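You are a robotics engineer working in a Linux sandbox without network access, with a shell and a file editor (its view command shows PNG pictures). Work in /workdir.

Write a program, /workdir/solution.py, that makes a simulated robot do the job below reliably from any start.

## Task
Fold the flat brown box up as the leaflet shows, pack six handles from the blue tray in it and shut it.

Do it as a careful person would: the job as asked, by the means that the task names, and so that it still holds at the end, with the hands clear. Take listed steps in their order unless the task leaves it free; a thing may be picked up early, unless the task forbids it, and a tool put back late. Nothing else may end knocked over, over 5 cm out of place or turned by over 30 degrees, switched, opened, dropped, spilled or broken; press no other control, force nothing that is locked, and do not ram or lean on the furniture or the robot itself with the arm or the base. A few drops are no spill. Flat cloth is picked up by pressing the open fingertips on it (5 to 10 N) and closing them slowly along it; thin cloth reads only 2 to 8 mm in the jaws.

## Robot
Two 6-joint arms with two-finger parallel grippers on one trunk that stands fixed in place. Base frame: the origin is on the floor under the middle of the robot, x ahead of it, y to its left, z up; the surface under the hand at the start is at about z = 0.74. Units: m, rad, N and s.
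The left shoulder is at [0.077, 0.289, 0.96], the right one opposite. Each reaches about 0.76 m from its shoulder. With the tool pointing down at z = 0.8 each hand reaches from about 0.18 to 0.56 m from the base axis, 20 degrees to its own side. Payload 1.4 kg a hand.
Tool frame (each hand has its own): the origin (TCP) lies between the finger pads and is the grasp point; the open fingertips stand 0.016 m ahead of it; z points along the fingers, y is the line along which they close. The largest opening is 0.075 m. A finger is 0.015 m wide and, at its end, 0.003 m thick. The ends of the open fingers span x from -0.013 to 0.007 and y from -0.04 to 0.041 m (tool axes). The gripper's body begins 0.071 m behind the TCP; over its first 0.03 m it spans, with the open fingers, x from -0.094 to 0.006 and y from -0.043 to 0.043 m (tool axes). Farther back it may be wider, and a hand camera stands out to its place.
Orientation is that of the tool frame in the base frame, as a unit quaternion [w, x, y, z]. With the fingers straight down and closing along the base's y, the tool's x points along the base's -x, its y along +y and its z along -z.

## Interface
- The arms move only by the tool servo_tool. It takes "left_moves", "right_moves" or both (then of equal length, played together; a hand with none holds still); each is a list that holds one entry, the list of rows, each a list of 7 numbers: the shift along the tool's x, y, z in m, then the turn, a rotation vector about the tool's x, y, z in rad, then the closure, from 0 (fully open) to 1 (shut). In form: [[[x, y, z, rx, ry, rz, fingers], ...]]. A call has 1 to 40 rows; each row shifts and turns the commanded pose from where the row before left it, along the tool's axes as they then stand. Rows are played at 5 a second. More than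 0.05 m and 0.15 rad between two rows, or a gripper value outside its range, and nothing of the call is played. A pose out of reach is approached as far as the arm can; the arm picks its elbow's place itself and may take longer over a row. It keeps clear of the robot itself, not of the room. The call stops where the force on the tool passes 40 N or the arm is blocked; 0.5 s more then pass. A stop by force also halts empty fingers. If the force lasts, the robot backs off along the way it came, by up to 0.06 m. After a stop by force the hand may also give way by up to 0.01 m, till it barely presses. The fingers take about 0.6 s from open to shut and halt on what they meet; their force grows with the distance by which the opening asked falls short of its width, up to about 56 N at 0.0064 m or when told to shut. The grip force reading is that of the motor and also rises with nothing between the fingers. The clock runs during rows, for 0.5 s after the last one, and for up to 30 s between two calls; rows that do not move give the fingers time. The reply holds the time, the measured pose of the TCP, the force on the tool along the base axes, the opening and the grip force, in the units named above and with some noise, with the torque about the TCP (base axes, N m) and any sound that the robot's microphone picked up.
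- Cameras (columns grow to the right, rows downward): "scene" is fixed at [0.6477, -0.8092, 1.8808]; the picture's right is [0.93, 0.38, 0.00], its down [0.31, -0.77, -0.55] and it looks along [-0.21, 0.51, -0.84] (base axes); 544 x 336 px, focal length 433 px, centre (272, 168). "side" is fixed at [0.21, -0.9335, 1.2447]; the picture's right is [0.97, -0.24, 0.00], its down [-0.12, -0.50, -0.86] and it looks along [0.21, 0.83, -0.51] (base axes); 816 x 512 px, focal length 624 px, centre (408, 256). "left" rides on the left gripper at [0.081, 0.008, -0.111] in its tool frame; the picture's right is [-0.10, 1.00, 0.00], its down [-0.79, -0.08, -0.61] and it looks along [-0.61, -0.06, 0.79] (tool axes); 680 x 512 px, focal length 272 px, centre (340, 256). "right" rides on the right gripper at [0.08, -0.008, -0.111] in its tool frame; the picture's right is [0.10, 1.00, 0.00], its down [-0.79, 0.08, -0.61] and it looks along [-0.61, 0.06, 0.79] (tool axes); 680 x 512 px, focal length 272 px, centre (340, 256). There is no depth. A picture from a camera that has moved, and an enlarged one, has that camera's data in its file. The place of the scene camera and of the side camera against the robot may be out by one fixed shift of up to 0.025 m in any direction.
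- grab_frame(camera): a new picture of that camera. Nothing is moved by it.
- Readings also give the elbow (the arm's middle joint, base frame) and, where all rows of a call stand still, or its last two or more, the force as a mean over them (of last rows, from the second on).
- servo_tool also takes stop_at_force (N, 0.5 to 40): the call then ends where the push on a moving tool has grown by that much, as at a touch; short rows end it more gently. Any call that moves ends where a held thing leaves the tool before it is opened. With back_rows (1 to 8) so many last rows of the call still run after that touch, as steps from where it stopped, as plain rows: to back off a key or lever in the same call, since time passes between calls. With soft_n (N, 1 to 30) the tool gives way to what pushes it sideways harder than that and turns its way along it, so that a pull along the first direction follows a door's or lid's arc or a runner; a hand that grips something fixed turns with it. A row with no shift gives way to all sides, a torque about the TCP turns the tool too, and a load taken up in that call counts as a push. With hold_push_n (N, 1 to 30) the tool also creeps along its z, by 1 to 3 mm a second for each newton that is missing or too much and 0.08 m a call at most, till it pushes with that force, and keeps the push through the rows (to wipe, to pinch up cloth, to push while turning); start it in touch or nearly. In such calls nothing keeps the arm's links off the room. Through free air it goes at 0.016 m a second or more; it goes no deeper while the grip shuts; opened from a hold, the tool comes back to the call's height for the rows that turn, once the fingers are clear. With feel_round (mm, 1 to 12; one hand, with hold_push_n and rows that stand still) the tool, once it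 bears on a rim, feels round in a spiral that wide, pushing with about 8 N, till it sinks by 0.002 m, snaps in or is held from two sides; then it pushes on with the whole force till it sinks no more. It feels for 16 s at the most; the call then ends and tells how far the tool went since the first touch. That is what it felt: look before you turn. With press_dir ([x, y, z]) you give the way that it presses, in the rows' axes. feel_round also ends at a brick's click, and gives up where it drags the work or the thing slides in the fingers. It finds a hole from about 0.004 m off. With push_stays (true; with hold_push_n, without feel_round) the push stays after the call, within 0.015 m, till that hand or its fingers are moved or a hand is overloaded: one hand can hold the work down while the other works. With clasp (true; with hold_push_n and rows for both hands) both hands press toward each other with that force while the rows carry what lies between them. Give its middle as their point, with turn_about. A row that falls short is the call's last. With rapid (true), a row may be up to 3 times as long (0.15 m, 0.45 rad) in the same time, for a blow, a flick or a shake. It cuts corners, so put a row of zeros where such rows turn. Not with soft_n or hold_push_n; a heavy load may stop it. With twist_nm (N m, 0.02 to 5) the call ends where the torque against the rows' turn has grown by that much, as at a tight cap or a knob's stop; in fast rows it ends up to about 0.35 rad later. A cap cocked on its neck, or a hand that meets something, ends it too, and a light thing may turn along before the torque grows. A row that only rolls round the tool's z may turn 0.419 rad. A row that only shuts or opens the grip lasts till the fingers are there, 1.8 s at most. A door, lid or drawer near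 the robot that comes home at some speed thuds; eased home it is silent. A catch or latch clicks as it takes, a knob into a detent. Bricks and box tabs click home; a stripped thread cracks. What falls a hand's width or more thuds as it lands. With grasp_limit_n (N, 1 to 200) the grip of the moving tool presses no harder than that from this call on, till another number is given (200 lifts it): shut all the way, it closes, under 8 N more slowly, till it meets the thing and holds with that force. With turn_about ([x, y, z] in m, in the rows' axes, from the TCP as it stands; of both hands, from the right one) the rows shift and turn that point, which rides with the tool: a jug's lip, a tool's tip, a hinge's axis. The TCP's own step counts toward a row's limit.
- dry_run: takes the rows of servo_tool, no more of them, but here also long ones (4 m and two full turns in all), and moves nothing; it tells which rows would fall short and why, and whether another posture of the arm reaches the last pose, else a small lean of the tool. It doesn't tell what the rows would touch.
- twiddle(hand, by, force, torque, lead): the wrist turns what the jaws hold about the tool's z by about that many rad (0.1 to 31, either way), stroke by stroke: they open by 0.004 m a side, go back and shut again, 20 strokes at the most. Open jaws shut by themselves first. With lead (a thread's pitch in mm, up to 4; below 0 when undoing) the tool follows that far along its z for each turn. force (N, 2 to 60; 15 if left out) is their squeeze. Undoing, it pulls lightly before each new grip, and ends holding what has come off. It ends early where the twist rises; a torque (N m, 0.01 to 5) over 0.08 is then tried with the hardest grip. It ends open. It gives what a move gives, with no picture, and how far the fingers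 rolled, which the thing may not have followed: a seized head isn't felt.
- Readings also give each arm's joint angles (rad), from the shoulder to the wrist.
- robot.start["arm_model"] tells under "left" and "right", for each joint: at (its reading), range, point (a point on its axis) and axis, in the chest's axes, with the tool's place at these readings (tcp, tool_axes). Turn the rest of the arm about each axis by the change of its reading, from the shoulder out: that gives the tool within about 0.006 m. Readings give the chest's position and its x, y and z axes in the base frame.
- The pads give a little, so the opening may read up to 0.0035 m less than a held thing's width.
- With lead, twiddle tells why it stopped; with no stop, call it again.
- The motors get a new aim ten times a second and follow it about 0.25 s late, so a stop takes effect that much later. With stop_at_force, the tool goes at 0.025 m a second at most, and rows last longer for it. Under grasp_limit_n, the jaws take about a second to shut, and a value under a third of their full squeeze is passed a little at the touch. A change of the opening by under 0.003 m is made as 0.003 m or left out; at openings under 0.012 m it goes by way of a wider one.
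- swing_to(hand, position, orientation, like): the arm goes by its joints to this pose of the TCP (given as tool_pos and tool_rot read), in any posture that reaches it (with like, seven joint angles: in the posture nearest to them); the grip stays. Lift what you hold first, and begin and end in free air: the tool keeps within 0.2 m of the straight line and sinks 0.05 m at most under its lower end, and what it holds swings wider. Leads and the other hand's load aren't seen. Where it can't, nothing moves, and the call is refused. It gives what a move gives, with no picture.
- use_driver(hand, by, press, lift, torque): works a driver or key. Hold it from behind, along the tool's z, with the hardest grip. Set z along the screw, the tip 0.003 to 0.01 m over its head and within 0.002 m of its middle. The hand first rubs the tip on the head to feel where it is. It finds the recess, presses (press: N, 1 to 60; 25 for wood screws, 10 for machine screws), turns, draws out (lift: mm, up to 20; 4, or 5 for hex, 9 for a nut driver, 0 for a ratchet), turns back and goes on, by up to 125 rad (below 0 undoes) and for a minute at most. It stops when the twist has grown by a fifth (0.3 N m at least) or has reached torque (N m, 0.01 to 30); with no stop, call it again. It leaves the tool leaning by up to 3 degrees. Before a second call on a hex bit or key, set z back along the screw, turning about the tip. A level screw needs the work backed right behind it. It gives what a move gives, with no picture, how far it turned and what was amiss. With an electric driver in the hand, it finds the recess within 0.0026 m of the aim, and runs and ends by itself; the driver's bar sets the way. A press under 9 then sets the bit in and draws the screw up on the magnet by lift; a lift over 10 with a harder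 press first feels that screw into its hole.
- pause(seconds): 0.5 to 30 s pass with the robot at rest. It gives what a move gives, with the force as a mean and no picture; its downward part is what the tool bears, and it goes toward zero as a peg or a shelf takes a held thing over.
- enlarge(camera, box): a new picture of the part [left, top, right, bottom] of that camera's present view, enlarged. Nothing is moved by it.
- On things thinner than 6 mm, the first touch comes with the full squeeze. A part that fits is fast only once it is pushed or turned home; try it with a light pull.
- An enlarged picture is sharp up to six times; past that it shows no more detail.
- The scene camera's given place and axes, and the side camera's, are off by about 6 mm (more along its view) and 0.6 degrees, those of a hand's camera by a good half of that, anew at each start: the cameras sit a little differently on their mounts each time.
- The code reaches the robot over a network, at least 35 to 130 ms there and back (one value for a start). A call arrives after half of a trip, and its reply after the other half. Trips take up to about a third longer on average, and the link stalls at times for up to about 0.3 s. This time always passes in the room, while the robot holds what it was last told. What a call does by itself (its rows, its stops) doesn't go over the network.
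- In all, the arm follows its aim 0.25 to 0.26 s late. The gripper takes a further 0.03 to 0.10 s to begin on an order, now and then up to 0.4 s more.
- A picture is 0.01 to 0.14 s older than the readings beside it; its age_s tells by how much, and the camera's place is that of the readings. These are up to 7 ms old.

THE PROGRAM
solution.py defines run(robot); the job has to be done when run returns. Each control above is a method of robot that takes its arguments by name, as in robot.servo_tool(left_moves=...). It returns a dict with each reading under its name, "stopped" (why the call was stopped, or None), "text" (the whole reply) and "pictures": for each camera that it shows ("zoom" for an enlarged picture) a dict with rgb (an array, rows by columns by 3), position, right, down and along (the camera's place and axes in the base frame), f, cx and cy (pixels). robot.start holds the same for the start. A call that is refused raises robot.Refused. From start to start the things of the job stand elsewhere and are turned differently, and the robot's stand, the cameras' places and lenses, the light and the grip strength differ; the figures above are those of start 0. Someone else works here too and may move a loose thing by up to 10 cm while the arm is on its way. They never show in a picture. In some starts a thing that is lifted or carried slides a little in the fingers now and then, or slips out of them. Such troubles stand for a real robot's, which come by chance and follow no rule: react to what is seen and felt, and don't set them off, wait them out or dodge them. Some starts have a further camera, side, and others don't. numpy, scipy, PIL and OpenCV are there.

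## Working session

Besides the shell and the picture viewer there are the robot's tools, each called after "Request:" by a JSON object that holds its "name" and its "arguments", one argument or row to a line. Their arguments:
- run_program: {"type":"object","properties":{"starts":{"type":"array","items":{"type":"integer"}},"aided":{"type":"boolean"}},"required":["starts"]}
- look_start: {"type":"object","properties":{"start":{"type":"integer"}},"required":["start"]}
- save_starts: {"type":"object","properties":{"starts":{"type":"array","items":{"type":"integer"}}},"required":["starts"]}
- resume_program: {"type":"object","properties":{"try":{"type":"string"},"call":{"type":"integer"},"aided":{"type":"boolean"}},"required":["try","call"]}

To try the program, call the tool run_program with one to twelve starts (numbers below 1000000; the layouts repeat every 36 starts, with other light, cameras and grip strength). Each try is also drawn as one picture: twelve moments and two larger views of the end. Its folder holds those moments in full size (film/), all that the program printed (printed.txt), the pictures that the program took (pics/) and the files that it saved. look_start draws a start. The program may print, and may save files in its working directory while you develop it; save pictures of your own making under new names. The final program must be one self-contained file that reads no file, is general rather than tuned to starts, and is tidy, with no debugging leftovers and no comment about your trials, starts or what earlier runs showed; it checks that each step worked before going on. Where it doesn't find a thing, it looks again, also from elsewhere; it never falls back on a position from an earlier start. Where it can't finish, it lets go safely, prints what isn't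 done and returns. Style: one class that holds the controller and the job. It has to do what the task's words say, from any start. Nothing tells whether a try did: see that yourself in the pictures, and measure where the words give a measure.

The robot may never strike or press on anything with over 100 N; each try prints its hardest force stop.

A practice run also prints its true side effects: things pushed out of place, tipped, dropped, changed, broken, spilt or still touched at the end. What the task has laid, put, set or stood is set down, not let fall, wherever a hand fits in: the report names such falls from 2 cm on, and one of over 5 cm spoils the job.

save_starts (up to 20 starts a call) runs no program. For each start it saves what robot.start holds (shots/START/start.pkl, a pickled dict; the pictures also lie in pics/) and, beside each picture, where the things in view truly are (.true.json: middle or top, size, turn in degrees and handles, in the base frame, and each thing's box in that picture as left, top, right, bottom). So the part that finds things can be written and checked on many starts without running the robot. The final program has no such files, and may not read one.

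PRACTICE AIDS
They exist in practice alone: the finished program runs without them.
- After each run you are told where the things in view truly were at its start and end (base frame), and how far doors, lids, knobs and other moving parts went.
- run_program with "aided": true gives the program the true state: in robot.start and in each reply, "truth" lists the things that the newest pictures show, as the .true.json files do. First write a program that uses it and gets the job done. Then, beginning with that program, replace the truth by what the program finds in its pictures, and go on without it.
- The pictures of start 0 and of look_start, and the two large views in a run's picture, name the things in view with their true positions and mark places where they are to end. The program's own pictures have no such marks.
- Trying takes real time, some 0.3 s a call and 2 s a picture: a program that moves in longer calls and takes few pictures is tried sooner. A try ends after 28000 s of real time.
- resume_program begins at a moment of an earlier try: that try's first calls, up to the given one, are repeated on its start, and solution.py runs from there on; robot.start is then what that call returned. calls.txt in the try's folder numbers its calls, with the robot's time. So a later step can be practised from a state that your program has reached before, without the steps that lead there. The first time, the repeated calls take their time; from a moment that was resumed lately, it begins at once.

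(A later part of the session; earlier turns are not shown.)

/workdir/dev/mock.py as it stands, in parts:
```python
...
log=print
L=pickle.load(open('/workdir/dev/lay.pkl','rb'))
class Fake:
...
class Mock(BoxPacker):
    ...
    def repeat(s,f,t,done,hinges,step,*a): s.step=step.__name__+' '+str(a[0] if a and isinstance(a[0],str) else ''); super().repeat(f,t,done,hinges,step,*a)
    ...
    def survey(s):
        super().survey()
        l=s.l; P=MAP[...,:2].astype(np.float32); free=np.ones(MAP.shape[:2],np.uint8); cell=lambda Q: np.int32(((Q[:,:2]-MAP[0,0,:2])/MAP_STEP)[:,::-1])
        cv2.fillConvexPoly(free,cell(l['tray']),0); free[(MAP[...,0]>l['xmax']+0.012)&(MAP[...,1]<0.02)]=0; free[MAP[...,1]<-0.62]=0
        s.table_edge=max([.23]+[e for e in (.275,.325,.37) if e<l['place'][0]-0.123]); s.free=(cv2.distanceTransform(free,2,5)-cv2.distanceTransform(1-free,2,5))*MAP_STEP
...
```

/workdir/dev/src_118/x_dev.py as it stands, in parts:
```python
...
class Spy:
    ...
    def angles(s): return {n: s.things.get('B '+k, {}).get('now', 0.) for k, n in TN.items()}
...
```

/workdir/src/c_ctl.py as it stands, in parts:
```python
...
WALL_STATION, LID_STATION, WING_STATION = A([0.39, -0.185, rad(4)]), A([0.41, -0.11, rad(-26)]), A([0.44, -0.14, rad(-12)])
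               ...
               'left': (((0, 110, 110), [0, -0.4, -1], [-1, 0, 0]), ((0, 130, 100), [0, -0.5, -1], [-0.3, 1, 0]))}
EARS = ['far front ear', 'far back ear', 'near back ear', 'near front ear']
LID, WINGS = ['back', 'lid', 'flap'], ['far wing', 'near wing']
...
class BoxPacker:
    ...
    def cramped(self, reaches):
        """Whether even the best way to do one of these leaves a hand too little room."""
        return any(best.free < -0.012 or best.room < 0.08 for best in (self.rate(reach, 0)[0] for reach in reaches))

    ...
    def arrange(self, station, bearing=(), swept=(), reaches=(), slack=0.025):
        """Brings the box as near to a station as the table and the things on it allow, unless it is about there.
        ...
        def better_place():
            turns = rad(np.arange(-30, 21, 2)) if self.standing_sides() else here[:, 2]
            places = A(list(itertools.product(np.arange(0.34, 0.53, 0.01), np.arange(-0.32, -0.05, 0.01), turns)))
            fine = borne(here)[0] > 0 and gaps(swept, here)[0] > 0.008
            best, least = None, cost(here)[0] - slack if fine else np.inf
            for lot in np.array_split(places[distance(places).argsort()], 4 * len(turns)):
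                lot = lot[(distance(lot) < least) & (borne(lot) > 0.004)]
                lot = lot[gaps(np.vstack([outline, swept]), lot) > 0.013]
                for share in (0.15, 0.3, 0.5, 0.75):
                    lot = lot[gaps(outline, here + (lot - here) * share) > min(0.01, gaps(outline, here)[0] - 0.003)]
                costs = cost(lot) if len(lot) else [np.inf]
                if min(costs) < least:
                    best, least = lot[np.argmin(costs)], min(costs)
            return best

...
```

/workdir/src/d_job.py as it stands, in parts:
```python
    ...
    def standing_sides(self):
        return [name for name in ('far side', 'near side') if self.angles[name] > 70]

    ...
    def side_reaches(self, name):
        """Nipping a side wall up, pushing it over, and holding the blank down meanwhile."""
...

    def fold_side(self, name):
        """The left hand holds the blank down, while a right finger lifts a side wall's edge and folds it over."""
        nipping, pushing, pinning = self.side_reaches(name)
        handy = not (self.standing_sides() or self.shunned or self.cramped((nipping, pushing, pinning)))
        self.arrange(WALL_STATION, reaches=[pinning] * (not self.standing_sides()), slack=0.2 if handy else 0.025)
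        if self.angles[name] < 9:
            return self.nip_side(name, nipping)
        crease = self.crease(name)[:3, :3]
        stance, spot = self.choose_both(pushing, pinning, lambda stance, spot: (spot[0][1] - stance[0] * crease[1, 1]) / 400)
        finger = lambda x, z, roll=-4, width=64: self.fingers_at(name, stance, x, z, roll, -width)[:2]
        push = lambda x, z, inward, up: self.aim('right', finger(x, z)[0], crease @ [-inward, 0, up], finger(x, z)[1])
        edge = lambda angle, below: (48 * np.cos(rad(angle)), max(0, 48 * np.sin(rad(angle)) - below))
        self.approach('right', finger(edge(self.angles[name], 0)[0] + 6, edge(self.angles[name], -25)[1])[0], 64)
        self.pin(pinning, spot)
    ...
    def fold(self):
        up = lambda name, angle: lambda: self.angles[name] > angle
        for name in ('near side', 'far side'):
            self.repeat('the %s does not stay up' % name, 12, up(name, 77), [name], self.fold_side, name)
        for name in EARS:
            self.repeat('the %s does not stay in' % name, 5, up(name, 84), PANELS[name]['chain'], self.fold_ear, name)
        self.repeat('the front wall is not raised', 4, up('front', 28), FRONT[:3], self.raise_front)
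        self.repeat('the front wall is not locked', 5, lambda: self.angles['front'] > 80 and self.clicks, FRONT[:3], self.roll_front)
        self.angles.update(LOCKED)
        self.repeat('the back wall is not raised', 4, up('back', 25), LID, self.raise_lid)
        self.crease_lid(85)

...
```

View /tmp/m.png

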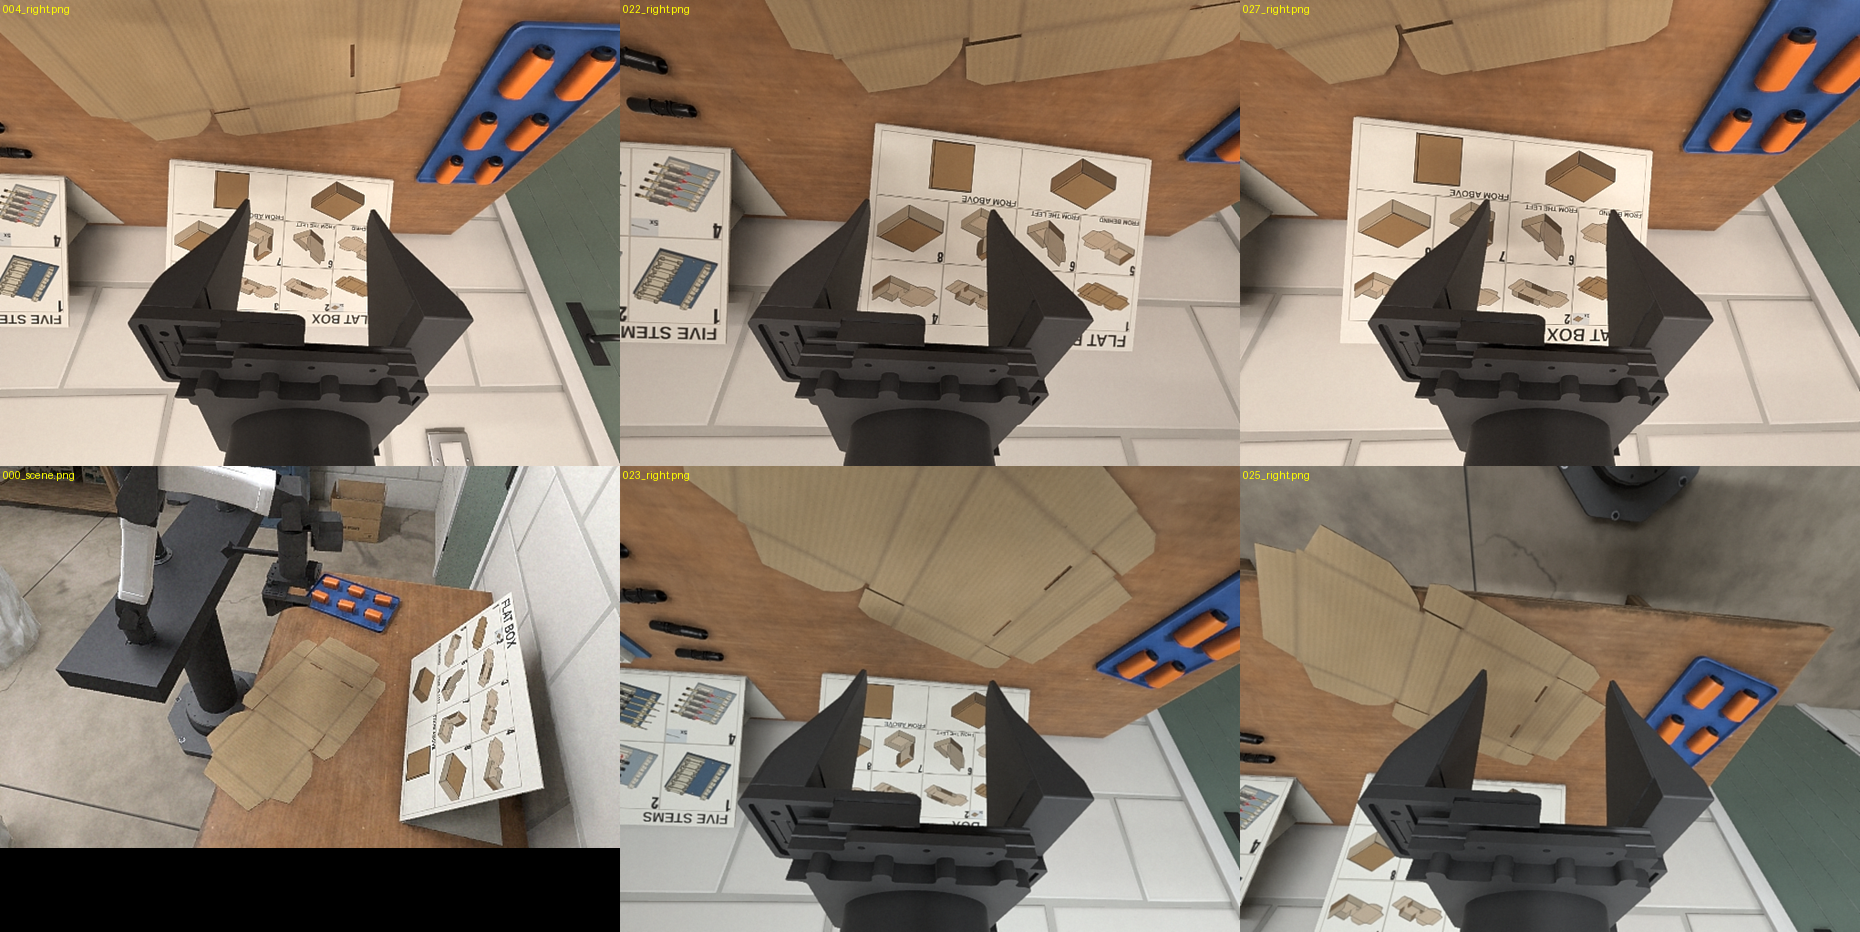

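```bash
cd /workdir; python3 - <<'E'
import sys
sys.path.insert(0,'/workdir/dev'); from ed import *
sub('d',"    def fold_side(self, name):\n",'''    def lying_sides(self):
        return [name for name in SIDES if self.angles[name] < 77]

    def next_side(self):
        """Works on a side wall that the hands have room for; the flat blank is moved only if they lack it."""
        reaches = self.side_reaches(self.lying_sides()[0])
        if self.standing_sides():
            self.arrange(WALL_STATION)
        elif self.shunned or self.cramped(reaches):
            self.arrange(WALL_STATION, reaches=reaches[2:], slack=0.01)
        self.fold_side(min(self.lying_sides(), key=lambda name: self.cramped(self.side_reaches(name))))

    def fold_side(self, name):
''')
sub('d',"""        handy = not (self.standing_sides() or self.shunned or self.cramped((nipping, pushing, pinning)))
        self.arrange(WALL_STATION, reaches=[pinning] * (not self.standing_sides()), slack=0.2 if handy else 0.025)
""","")
sub('d',"""        for name in ('near side', 'far side'):
            self.repeat('the %s does not stay up' % name, 12, up(name, 77), [name], self.fold_side, name)
""","""        for left in (1, 0):
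            self.repeat('a side wall does not stay up', 12, lambda: len(self.lying_sides()) <= left, SIDES, self.next_side)
""")
sub('c',"EARS = [","SIDES = ['near side', 'far side']\nEARS = [")
sub('c',"np.arange(0.34, 0.53, 0.01)","np.arange(min(0.34, here[0, 0]), 0.53, 0.01)")
E
grep -n "'far side', 'near side'\|'near side', 'far side'" src/[cd]*.py | cut -c1-150
sed -i "s/l\['xmax'\]+0.012/l['xmax']+float(os.environ.get('XM',0.012))/" dev/mock.py
export OMP_NUM_THREADS=1; unset DO; (XM=0.04 timeout 200 python3 dev/mock.py "[32]" "side" | cut -c1-170 > /tmp/a.txt) & XM=0.04 timeout 200 python3 dev/mock.py "[33]" "side" | cut -c1-170; wait; cat /tmp/a.txt
```

```text
src/c_ctl.py:18:SIDES = ['near side', 'far side']
src/d_job.py:73:        return [name for name in ('far side', 'near side') if self.angles[name] > 70]
src/d_job.py:311:        walls = [name for name in ('near side', 'far side') if move(self.B, PANELS[name]['point'])[0] > self.table_edge]
33 [ 481. -303.  -26.]
   next_side  arrange [ 481. -303.  -26.] [ 390. -220.  -26.]
   next_side  right 0 room 0.68 free 39
   next_side  right (0, 1, 0) room 0.62 free 47
   next_side  right (0, 1, np.float64(-20.0)) room 0.48 free 49 apart 20 share 1.00
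   next_side  left ((0, 84), (-15, 32), 225) room 0.25 free 3 apart 20 share 0.75
   next_side  arrange [ 390. -220.  -26.] [ 390. -220.    4.]
   next_side  right ('near side', 0, 1, 0) room 0.55 free 16
   next_side  right (0, 1, 0) room 0.46 free 47
   next_side  right (0, 1, np.float64(20.0)) room 0.52 free 16 apart 23 share 1.00
   next_side  left ((np.float64(-20.0), 84), (0, 12), 225) room 0.36 free 20 apart 23 share 1.00
   fold_ear far front ear arrange [ 390. -220.    4.] [ 400. -230.    4.]
   fold_ear near back ear arrange [ 400. -230.    4.] [ 420. -230.    2.]
   roll_front  arrange [ 420. -230.    2.] [ 390. -150.  -24.]
   raise_lid  arrange [ 387. -157.  -24.] [ 400. -120.  -26.]
   fold_wing far wing right (((107, -200), -1, 30), 10, 151) room 0.22 free -5 apart 36 share 1.00
   fold_wing near wing right (((-107, -231), -1, 30), 20, 151) room 0.31 free -5 apart 42 share 1.00
   calls 507 rows 3493 pics 122 34 s
32 [ 307. -240.   12.]
   next_side  arrange [ 307. -240.   12.] [ 337. -210.   12.]
   next_side  right 0 room 0.82 free 39
   next_side  right (0, -1, 0) room 0.37 free 3
   next_side  right (0, -1, np.float64(-10.0)) room 0.30 free 1 apart 28 share 1.00
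   next_side  left ((np.float64(40.0), 84), (0, 12), 180) room 0.33 free 38 apart 28 share 1.00
   next_side  arrange [ 337. -210.   12.] [ 367. -200.    4.]
   next_side  right ('near side', 0, -1, 0) room 0.29 free 9
   next_side  right (0, 1, 0) room 0.40 free 47
   next_side  right (0, 1, np.float64(20.0)) room 0.56 free 6 apart 19 share 1.00
   next_side  left ((np.float64(-40.0), 45), (-15, 20), 90) room 0.53 free 1 apart 19 share 1.00
   raise_front  arrange [ 367. -200.    4.] [ 370. -220.    2.]
   roll_front  arrange [ 370. -220.    2.] [ 380. -160.  -22.]
   raise_lid  arrange [ 377. -167.  -22.] [ 390. -130.  -26.]
   fold_wing far wing right (((107, -200), -1, 30), 10, 151) room 0.23 free -5 apart 35 share 1.00
   fold_wing near wing right (((-107, -200), -1, 15), 20, 140) room 0.20 free -5 apart 39 share 1.00
   fold_wing near wing right (((-107, -231), -1, 30), 0, 151) room 0.34 free -5 apart 39 share 1.00
   fold_flap  right (((0, -284), -1, 78), 0, 100) room 0.04 free 15 apart 86 share 1.00
   calls 502 rows 3400 pics 115 41 s
```

```bash
cd /workdir; ls -la src dev | head -100; cat src/b.sh; cat src/e19.py; wc -l src/*.py
```

```text
dev:
total 664
drwxr-xr-x  8 agent agent   4096 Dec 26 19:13 .
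drwxr-xr-x 10 agent agent   4096 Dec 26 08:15 ..
-rwxr-xr-x  1 agent agent    130 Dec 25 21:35 b.sh
-rw-r--r--  1 agent agent  10374 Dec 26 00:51 body.pkl
-rw-r--r--  1 agent agent    764 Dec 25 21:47 cal.py
-rw-r--r--  1 agent agent   1493 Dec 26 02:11 col.py
-rw-r--r--  1 agent agent   2406 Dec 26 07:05 ds.py
-rw-r--r--  1 agent agent   1119 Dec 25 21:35 e1.py
-rw-r--r--  1 agent agent   1722 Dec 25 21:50 e2.py
-rw-r--r--  1 agent agent   1367 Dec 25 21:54 e3.py
-rw-r--r--  1 agent agent   1682 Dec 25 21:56 e4.py
-rw-r--r--  1 agent agent   1783 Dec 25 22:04 e5.py
-rw-r--r--  1 agent agent   2179 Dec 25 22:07 e6.py
-rw-r--r--  1 agent agent   1322 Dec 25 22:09 e7.py
-rw-r--r--  1 agent agent    485 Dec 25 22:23 e8.py
-rw-r--r--  1 agent agent    774 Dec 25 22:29 e9.py
-rw-r--r--  1 agent agent    583 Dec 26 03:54 ed.py
-rw-r--r--  1 agent agent    671 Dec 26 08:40 es.py
-rw-r--r--  1 agent agent   1897 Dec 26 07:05 ev.py
-rw-r--r--  1 agent agent   1267 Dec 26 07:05 evh.py
-rw-r--r--  1 agent agent   4066 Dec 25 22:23 ex.py
-rw-r--r--  1 agent agent   1305 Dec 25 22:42 f1.py
-rw-r--r--  1 agent agent   1314 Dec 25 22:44 f2.py
-rw-r--r--  1 agent agent    259 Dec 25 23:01 f3.py
-rw-r--r--  1 agent agent   1468 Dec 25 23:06 f4.py
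-rw-r--r--  1 agent agent   2642 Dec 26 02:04 feas.py
-rw-r--r--  1 agent agent   2328 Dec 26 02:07 feas2.py
-rw-r--r--  1 agent agent    927 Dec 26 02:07 feas3.py
-rw-r--r--  1 agent agent    412 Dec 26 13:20 hv.py
-rw-r--r--  1 agent agent    357 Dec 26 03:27 l.sh
-rwxr-xr-x  1 agent agent    272 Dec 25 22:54 last.sh
-rw-r--r--  1 agent agent  18141 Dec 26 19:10 lay.pkl
-rw-r--r--  1 agent agent   1507 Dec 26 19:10 lay.py
-rw-r--r--  1 agent agent    564 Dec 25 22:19 layouts.json
-rw-r--r--  1 agent agent   8425 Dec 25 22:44 lib.py
-rw-r--r--  1 agent agent    217 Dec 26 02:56 logs.sh
-rw-r--r--  1 agent agent   2050 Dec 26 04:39 maps.py
-rw-r--r--  1 agent agent    726 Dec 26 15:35 mem.py
-rw-r--r--  1 agent agent   3853 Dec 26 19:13 mock.py
-rw-r--r--  1 agent agent   3766 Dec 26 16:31 mockf.py
-rw-r--r--  1 agent agent    518 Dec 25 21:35 mont.py
-rw-r--r--  1 agent agent    537 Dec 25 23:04 off.py
-rw-r--r--  1 agent agent    584 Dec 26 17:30 pl.py
-rw-r--r--  1 agent agent   5049 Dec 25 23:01 prim.py
-rw-r--r--  1 agent agent   1678 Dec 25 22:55 reach.py
-rw-r--r--  1 agent agent   1623 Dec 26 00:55 reach2.py
-rw-r--r--  1 agent agent     37 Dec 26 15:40 resume.txt
-rw-r--r--  1 agent agent   3697 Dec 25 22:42 rig.py
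-rw-r--r--  1 agent agent 105659 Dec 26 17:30 solution_118.py
drwxr-xr-x  2 agent agent   4096 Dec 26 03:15 src_064
drwxr-xr-x  2 agent agent   4096 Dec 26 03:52 src_071
drwxr-xr-x  2 agent agent   4096 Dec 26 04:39 src_072
drwxr-xr-x  2 agent agent   4096 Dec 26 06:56 src_083
drwxr-xr-x  2 agent agent   4096 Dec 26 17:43 src_118
drwxr-xr-x  2 agent agent   4096 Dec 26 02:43 src_old
-rw-r--r--  1 agent agent   9727 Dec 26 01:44 st_5_ajar.pkl
-rw-r--r--  1 agent agent   9727 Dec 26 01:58 st_5_closing.pkl
-rw-r--r--  1 agent agent   9301 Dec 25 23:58 st_5_ears.pkl
-rw-r--r--  1 agent agent   9546 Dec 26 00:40 st_5_front.pkl
-rw-r--r--  1 agent agent   9399 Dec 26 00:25 st_5_leftcal.pkl
-rw-r--r--  1 agent agent   9725 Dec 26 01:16 st_5_lid45.pkl
-rw-r--r--  1 agent agent   9481 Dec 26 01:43 st_5_lidfree.pkl
-rw-r--r--  1 agent agent   9923 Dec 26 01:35 st_5_lidup.pkl
-rw-r--r--  1 agent agent   9468 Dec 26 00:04 st_5_pinned.pkl
-rw-r--r--  1 agent agent   9517 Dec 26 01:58 st_5_pressed.pkl
-rw-r--r--  1 agent agent   8457 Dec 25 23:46 st_5_sides.pkl
-rw-r--r--  1 agent agent   9557 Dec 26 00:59 st_5_slid.pkl
-rw-r--r--  1 agent agent   9681 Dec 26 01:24 st_5_under.pkl
-rw-r--r--  1 agent agent   9456 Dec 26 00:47 st_5_walled.pkl
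-rw-r--r--  1 agent agent   9461 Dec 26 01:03 st_5_wings.pkl
-rw-r--r--  1 agent agent   2208 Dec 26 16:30 strip.py
-rw-r--r--  1 agent agent   1106 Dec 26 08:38 sv.py
-rw-r--r--  1 agent agent    685 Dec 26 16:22 sw.py
-rw-r--r--  1 agent agent    536 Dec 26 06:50 t.sh
-rw-r--r--  1 agent agent    866 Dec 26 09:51 t_body.py
-rw-r--r--  1 agent agent    534 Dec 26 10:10 t_lag.py
-rw-r--r--  1 agent agent    659 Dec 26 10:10 t_prior.py
-rw-r--r--  1 agent agent    717 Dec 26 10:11 t_x.py
-rw-r--r--  1 agent agent   1030 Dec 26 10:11 t_y.py
-rw-r--r--  1 agent agent    517 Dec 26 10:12 t_z.py
-rw-r--r--  1 agent agent    885 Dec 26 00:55 top.py
-rw-r--r--  1 agent agent   1154 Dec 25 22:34 tru.py
-rw-r--r--  1 agent agent   3322 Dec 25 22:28 trueB.pkl
-rw-r--r--  1 agent agent   1198 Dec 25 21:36 util.py
-rw-r--r--  1 agent agent    560 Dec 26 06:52 v1.py
-rw-r--r--  1 agent agent    515 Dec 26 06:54 v2.py
-rw-r--r--  1 agent agent    305 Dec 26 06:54 v3.py
-rw-r--r--  1 agent agent   1302 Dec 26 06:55 v4.py
-rw-r--r--  1 agent agent   1661 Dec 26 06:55 v5.py
-rw-r--r--  1 agent agent    730 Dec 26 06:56 v6.py
-rw-r--r--  1 agent agent    605 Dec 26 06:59 v7.py
-rw-r--r--  1 agent agent    983 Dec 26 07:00 v8.py
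-rw-r--r--  1 agent agent    703 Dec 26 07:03 v9.py
-rw-r--r--  1 agent agent  14184 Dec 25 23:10 vis.py
-rw-r--r--  1 agent agent   2826 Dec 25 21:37 vis0.py
-rw-r--r--  1 agent agent   1343 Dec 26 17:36 where.py
-rw-r--r--  1 agent agent    705 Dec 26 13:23 wmap.py
-rw-r--r--  1 agent agent   2135 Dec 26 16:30 wrap.py
#!/bin/bash
cd /workdir/src; cat a_geo.py b_vis.py c_ctl.py d_job.py "$@" > ../solution.py; python3 -m py_compile ../solution.py
class Dev2(Dev):
    def play(s, hand, path, stride=0.04, **options):
        try:
            super().play(hand, path, stride, **options)
        except Lost as e:
            if not getattr(e, 'told', 0):
                e.told = 1
                log('   LOST', s.robot.n, hand, str(e)[:90], s.truth()); [s.note('at', h) for h in HANDS]
                log('   apart real %.0f cmd %.0f body %.0f' % tuple(1000 * v for v in (arm_clearance(*[arm_balls(h, s.tool(h)) for h in HANDS]), arm_clearance(*[arm_balls(h, s.command[h]) for h in HANDS]), body_clearance(arm_balls(hand, s.command[hand])))))
                s.see(s.tip('left')[:3, 3] * 1000 + [0, 0, 80], 0.5); s.robot.grab_frame(camera='left')
            raise
        F = norm(s.reading['left_wrist_force']), norm(s.reading['right_wrist_force'])
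        if max(F) > 26: log('   force #%d l %.0f r %.0f' % (s.robot.n, *F))
    def raise_lid(s): raise Unfinished('enough')
@guard
def run(robot):
    d = Dev2(robot); d.quiet = ('planted', 'shut', 'follow', 'eased')
    try:
        if not d.resumed: d.begin(); d.save()
        d.fold()
    finally:
        d.clear(); d.see(); log('END', d.truth())
   215 src/a_geo.py
   403 src/b_vis.py
   493 src/c_ctl.py
   773 src/d_job.py
    10 src/e1.py
    11 src/e10.py
     5 src/e11.py
    16 src/e12.py
    12 src/e13.py
    21 src/e14.py
     7 src/e15.py
     4 src/e16.py
    21 src/e17.py
    13 src/e18.py
    22 src/e19.py
    59 src/e2.py
    59 src/e2_front.py
    23 src/e3.py
    32 src/e4.py
     8 src/e5.py
     4 src/e6.py
    20 src/e7.py
     4 src/e8.py
     4 src/e9.py
    85 src/x_dev.py
  2324 total
```

```bash
cd /workdir; diff dev/src_118/d_job.py src/d_job.py; diff dev/src_118/c_ctl.py src/c_ctl.py; diff dev/src_118/a_geo.py src/a_geo.py; diff dev/src_118/b_vis.py src/b_vis.py; cat src/x_dev.py; cat dev/logs.sh
```

```text
173a174,185
>     def lying_sides(self):
>         return [name for name in SIDES if self.angles[name] < 77]
> 
>     def next_side(self):
>         """Works on a side wall that the hands have room for; the flat blank is moved only if they lack it."""
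>         reaches = self.side_reaches(self.lying_sides()[0])
>         if self.standing_sides():
>             self.arrange(WALL_STATION)
>         elif self.shunned or self.cramped(reaches):
>             self.arrange(WALL_STATION, reaches=reaches[2:], slack=0.01)
>         self.fold_side(min(self.lying_sides(), key=lambda name: self.cramped(self.side_reaches(name))))
> 
177d188
<         self.arrange(WALL_STATION, slack=0.025 if self.standing_sides() else 0.2)
286d296
<         cramped = lambda choice: choice.free < -0.012 or choice.room < 0.08
289c299
<         elif self.shunned or any(cramped(self.rate(reach, 0)[0]) for reach in self.wing_reaches(name)):
---
>         elif self.shunned or self.cramped(self.wing_reaches(name)):
626c636
<         """Takes a handle and lays it down at its place in the box, or back where it was if the box has moved."""
---
>         """Takes a handle and lays it down at its place in the box, or back where it was if it doesn't get there."""
628,629c638,639
<         self.chosen = [(hand, way)]
<         self.park(HANDS[hand == 'left'])
---
>         self.chosen = [(hand, way), (hand, pitch)]
>         self.park(HANDS[hand == 'left'], 0.09)
650a661,664
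>             if holding():
>                 self.set_down(hand, lay(pitch)[0])
>             else:
>                 self.loose.clear()
656,660d669
<         else:
<             if holding():
<                 self.set_down(hand, lay(pitch)[0])
<             else:
<                 self.loose.clear()
734,735c743,744
<         for name in ('near side', 'far side'):
<             self.repeat('the %s does not stay up' % name, 12, up(name, 77), [name], self.fold_side, name)
---
>         for left in (1, 0):
>             self.repeat('a side wall does not stay up', 12, lambda: len(self.lying_sides()) <= left, SIDES, self.next_side)
17a18
> SIDES = ['near side', 'far side']
245,247c246,249
<     def park(self, hand):
<         if norm(difference(self.command[hand], PARK[hand])) > 0.01:
<             self.travel(hand, PARK[hand], FULL_WIDTH)
---
>     def park(self, hand, aside=0.0):
>         place = pose([0, aside * np.sign(SHOULDER[hand][1]), 0]) @ PARK[hand]
>         if norm(difference(self.command[hand], place)) > 0.01:
>             self.travel(hand, place, FULL_WIDTH)
292a295,298
>     def cramped(self, reaches):
>         """Whether even the best way to do one of these leaves a hand too little room."""
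>         return any(best.free < -0.012 or best.room < 0.08 for best in (self.rate(reach, 0)[0] for reach in reaches))
> 
338c344
<             places = A(list(itertools.product(np.arange(0.34, 0.53, 0.01), np.arange(-0.32, -0.05, 0.01), turns)))
---
>             places = A(list(itertools.product(np.arange(min(0.34, here[0, 0]), 0.53, 0.01), np.arange(-0.32, -0.05, 0.01), turns)))


import os, pickle, builtins, time, traceback
np.set_printoptions(precision=4, suppress=True, linewidth=200)
_log = open('log.txt', 'w')
def log(*a): builtins.print(*a, file=_log, flush=True)
TN = {'front wall':'front','wall top':'rim','inner wall':'inner','back wall':'back','lid':'lid','lid flap':'flap','left side':'far side','right side':'near side','left front ear':'far front ear','right front ear':'near front ear','left back ear':'far back ear','right back ear':'near back ear','left lid wing':'far wing','right lid wing':'near wing'}
NT = {v: k for k, v in TN.items()}
short = lambda k: ''.join(w[0] for w in k.split()) if ' ' in k else k
class Spy:
    def __init__(s, robot): s.r = robot; s.start = robot.start; s.Refused = robot.Refused; s.things = {}; s.handles = []; s.fresh = set(); s.n = 0; s.take(robot.start)
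    def take(s, r):
        for t in r.get('truth') or []: s.things[t['name'].replace('flat brown box', 'B').strip()] = t
        fresh = {t['name'].replace('flat brown box', 'B').strip() for t in r.get('truth') or []}
        if 'B lid' in fresh and 'B back wall' not in fresh and 'B' in s.things and s.things['B']['tilt'] < 2:
            p = move(inv(place_pose(s.place())), s.things['B lid']['pivot'])
            s.things['B back wall'] = dict(now=round(float(deg(np.arctan2(p[2] - 0.0012, -p[1] - 0.0765))), 1))
        if fresh: s.fresh = fresh
        if r.get('truth'): s.handles = [t for t in r['truth'] if t['name'] == 'handle']
        odd = [l for l in r.get('text','').split('\n') if not l.startswith(('left_','right_','clock','chest')) and 'joints allow' not in l and 'stops so far' not in l and l.strip()]
        if odd and 'left_tool_pos' in r and s.n: log('   NOTE', s.n, ' | '.join(odd)[:170])
        return r
    def __getattr__(s, name):
        def call(**kw):
            r = getattr(s.r, name)(**kw); s.n += 1
            return s.take(r)
        return call
    def angles(s): return {n: s.things.get('B '+k, {}).get('now', 0.) for k, n in TN.items()}
    def place(s): b = s.things['B']; return A([b['centre'][0], b['centre'][1], rad(b['yaw'] % 360 - 180)])
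def ck_time(p):
    n = re.search(r'ck_(\d+)', p).group(1)
    return [float(l.split()[1]) for l in open(os.path.dirname(p) + '/calls.txt') if l.split()[0] == n][0]
class Dev(BoxPacker):
    shots = (); quiet = (); cam = 'scene'; size = 0.35; dump = True
    def __init__(s, robot):
        spy = Spy(robot); resumed = spy.start.get('clock', 1) > 0
        if 'left_tool_pos' not in spy.start: spy.start = spy.pause(seconds=0.5)
        super().__init__(spy); s.cams = {}; s.shown = {}; s.resumed = resumed; s.t0 = time.time()
        if resumed:
            path = min(open('/workdir/dev/resume.txt').read().split(), key=lambda p: abs(ck_time(p) - spy.start['clock'])); d = pickle.load(open(path, 'rb')); spy.things = d.pop('things') | spy.things; spy.n += d.pop('n')
            for k, v in d.items(): setattr(s, k, v)
            if 'wood' not in d:
                import glob; s.calibrated = set(HANDS)
                for p in sorted(glob.glob(os.path.dirname(path) + '/look_*.pkl'))[:5]:
                    e = pickle.load(open(p, 'rb')); s.wood.setdefault(e['hand'], wood_colour(colours(dict(rgb=cv2.imdecode(e['png'], 1)))))
    KEEP = 'wood calibrated empty askew loose clicks holder command width trim local angles mount state cover grasp extra free table_edge'.split()
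    def save(s):
        pickle.dump({k: getattr(s, k) for k in s.KEEP if hasattr(s, k)} | dict(things=s.robot.things, n=s.robot.n), open('ck_%d.pkl' % s.robot.n, 'wb'))
        log('-- ck', s.robot.n, 'real %.0f' % (time.time() - s.t0))
    def see(s, P=(0, 0, 20), size=None, cam=None):
        size, cam = size or s.size, cam or s.cam
        if cam not in s.cams: s.cams[cam] = s.robot.start.get('pictures', {}).get(cam) or s.robot.grab_frame(camera=cam)['pictures'][cam]
        c = s.cams[cam]; P = move(s.B, A(P) / 1000); u, v = pixels(c, camera_pose(c), P); w = size * c['f'] / ((P - c['position']) @ c['along']) / 2
        H, W = c['rgb'].shape[:2]; hh = w * H / W; u = np.clip(u, w, W - w); v = np.clip(v, hh, H - hh)
        s.robot.enlarge(camera=cam, box=[int(b) for b in (u - w, v - hh, u + w, v + hh)])
    def note(s, tag, hand=None, *words):
        if tag == 'save': return s.save()
        if tag == 'seen': return s.seen(*words)
        if tag == 'survey': cv2.imwrite("map_%d.png" % s.robot.n, np.uint8(np.clip(128 + s.free[::-1, ::-1] * 3000, 0, 255) * (s.free[::-1, ::-1] > 0)))
        if tag in s.quiet: return
        if tag == 'choose' or hand not in HANDS: return log('  ', tag, hand or '', *words)
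        if tag in s.shots: s.see(s.tip(hand)[:3, 3] * 1000)
        T = s.tip(hand); w = s.gap(hand); e = T[:3, 1] * w / 2; p = T[:3, 3] * 1000; r = lambda v: ' '.join('%.0f' % a for a in v)
        F = s.B[:3, :3].T @ A(s.reading[hand + '_wrist_force'])
        log('%-7s' % tag, hand[0], '#%d' % s.robot.n, *words, '[%s|%s]' % (r(p - e), r(p + e)) if w > 1 else '[%s]' % r(p), 'F', r(F), 'gap %.1f g %.0f' % (w, s.reading[hand + '_grasp_force']) if w > 1 else '',
            s.truth() if tag in s.shots or tag == 'off' else '')
    def truth(s):
        if 'B' not in s.robot.things: return ''
        p = s.robot.place(); now = s.robot.angles(); old, s.shown = s.shown, {k: v if abs(v - s.shown.get(k, 0)) > 1.5 else s.shown.get(k, 0) for k, v in now.items()}
        return 'box %.0f %.0f %.0f t%.0f ' % (p[0] * 1000, p[1] * 1000, deg(p[2]), s.robot.things['B']['tilt']) + ' '.join('%s=%.0f' % (short(k), v) for k, v in now.items() if abs(v - old.get(k, 0)) > 1.5)
    def seen(s, views, hinges, f):
        T = s.robot.angles() if 'B' in s.robot.things else None; a = f['angles']; moved = (f['state'][-3:] - s.state[-3:]) * [1000, 1000, 57.3]
        if s.dump: pickle.dump(dict(kind='seen', views=[dict({k: v[k] for k in 'position right down along f cx cy hand tool'.split()}, png=cv2.imencode('.png', v['rgb'])[1], gap=v['gap']) for v in views], hinges=hinges,
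                    mount=s.mount, wood=s.wood, state=s.state, cover=s.cover, angles=s.angles, things=s.robot.things, fresh=s.robot.fresh, handles=s.robot.handles, result={k: f[k] for k in 'state angles share good'.split()}), open('see_%04d.pkl' % s.robot.n, 'wb'))
        e = (f['state'][-3:] - s.robot.place()) * [1000, 1000, 57.3] if T else np.zeros(3); old, s.err = getattr(s, 'err', e), e
        wrong = ['%s %.0f(%.0f)' % (short(k), a[k], T[k]) for k in HINGES if T and 'B ' + NT[k] in s.robot.fresh and abs(a[k] - T[k]) > 7 and k not in ('rim', 'inner')]
        if wrong or f['share'] < 0.6 or f['good'] < 45 or norm(moved[:2]) > 12 or norm((e - old)[:2]) > 5 or abs(e[2]) > 2.5 or len(views) > 1:
            log('   seen #%d' % s.robot.n, views[-1]['hand'][0], 'sh %.2f good %.0f' % (f['share'], f['good']), 'moved %.0f %.0f %.0f' % tuple(moved), 'err %.0f %.0f %.1f' % tuple(e), *wrong, '|', *['%s %.0f' % (short(k), a[k]) for k in hinges])
    def picture(s, hand): return dict(super().picture(hand), gap=s.gap(hand) / 1000)
def guard(f):
    def run(robot):
        try: f(robot)
        except Unfinished as e: log('UNFINISHED', e)
        except Exception: log(traceback.format_exc())
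    return run
#!/bin/bash
# logs.sh [grep -v pattern]: logs of the newest run call
cd /workdir; N=$(ls runs | tail -1 | cut -c1-3); for r in runs/${N}_*; do echo "== $r"; grep -v "${1:-^-- ck}" $r/log.txt | cut -c1-${2:-160}; done
```

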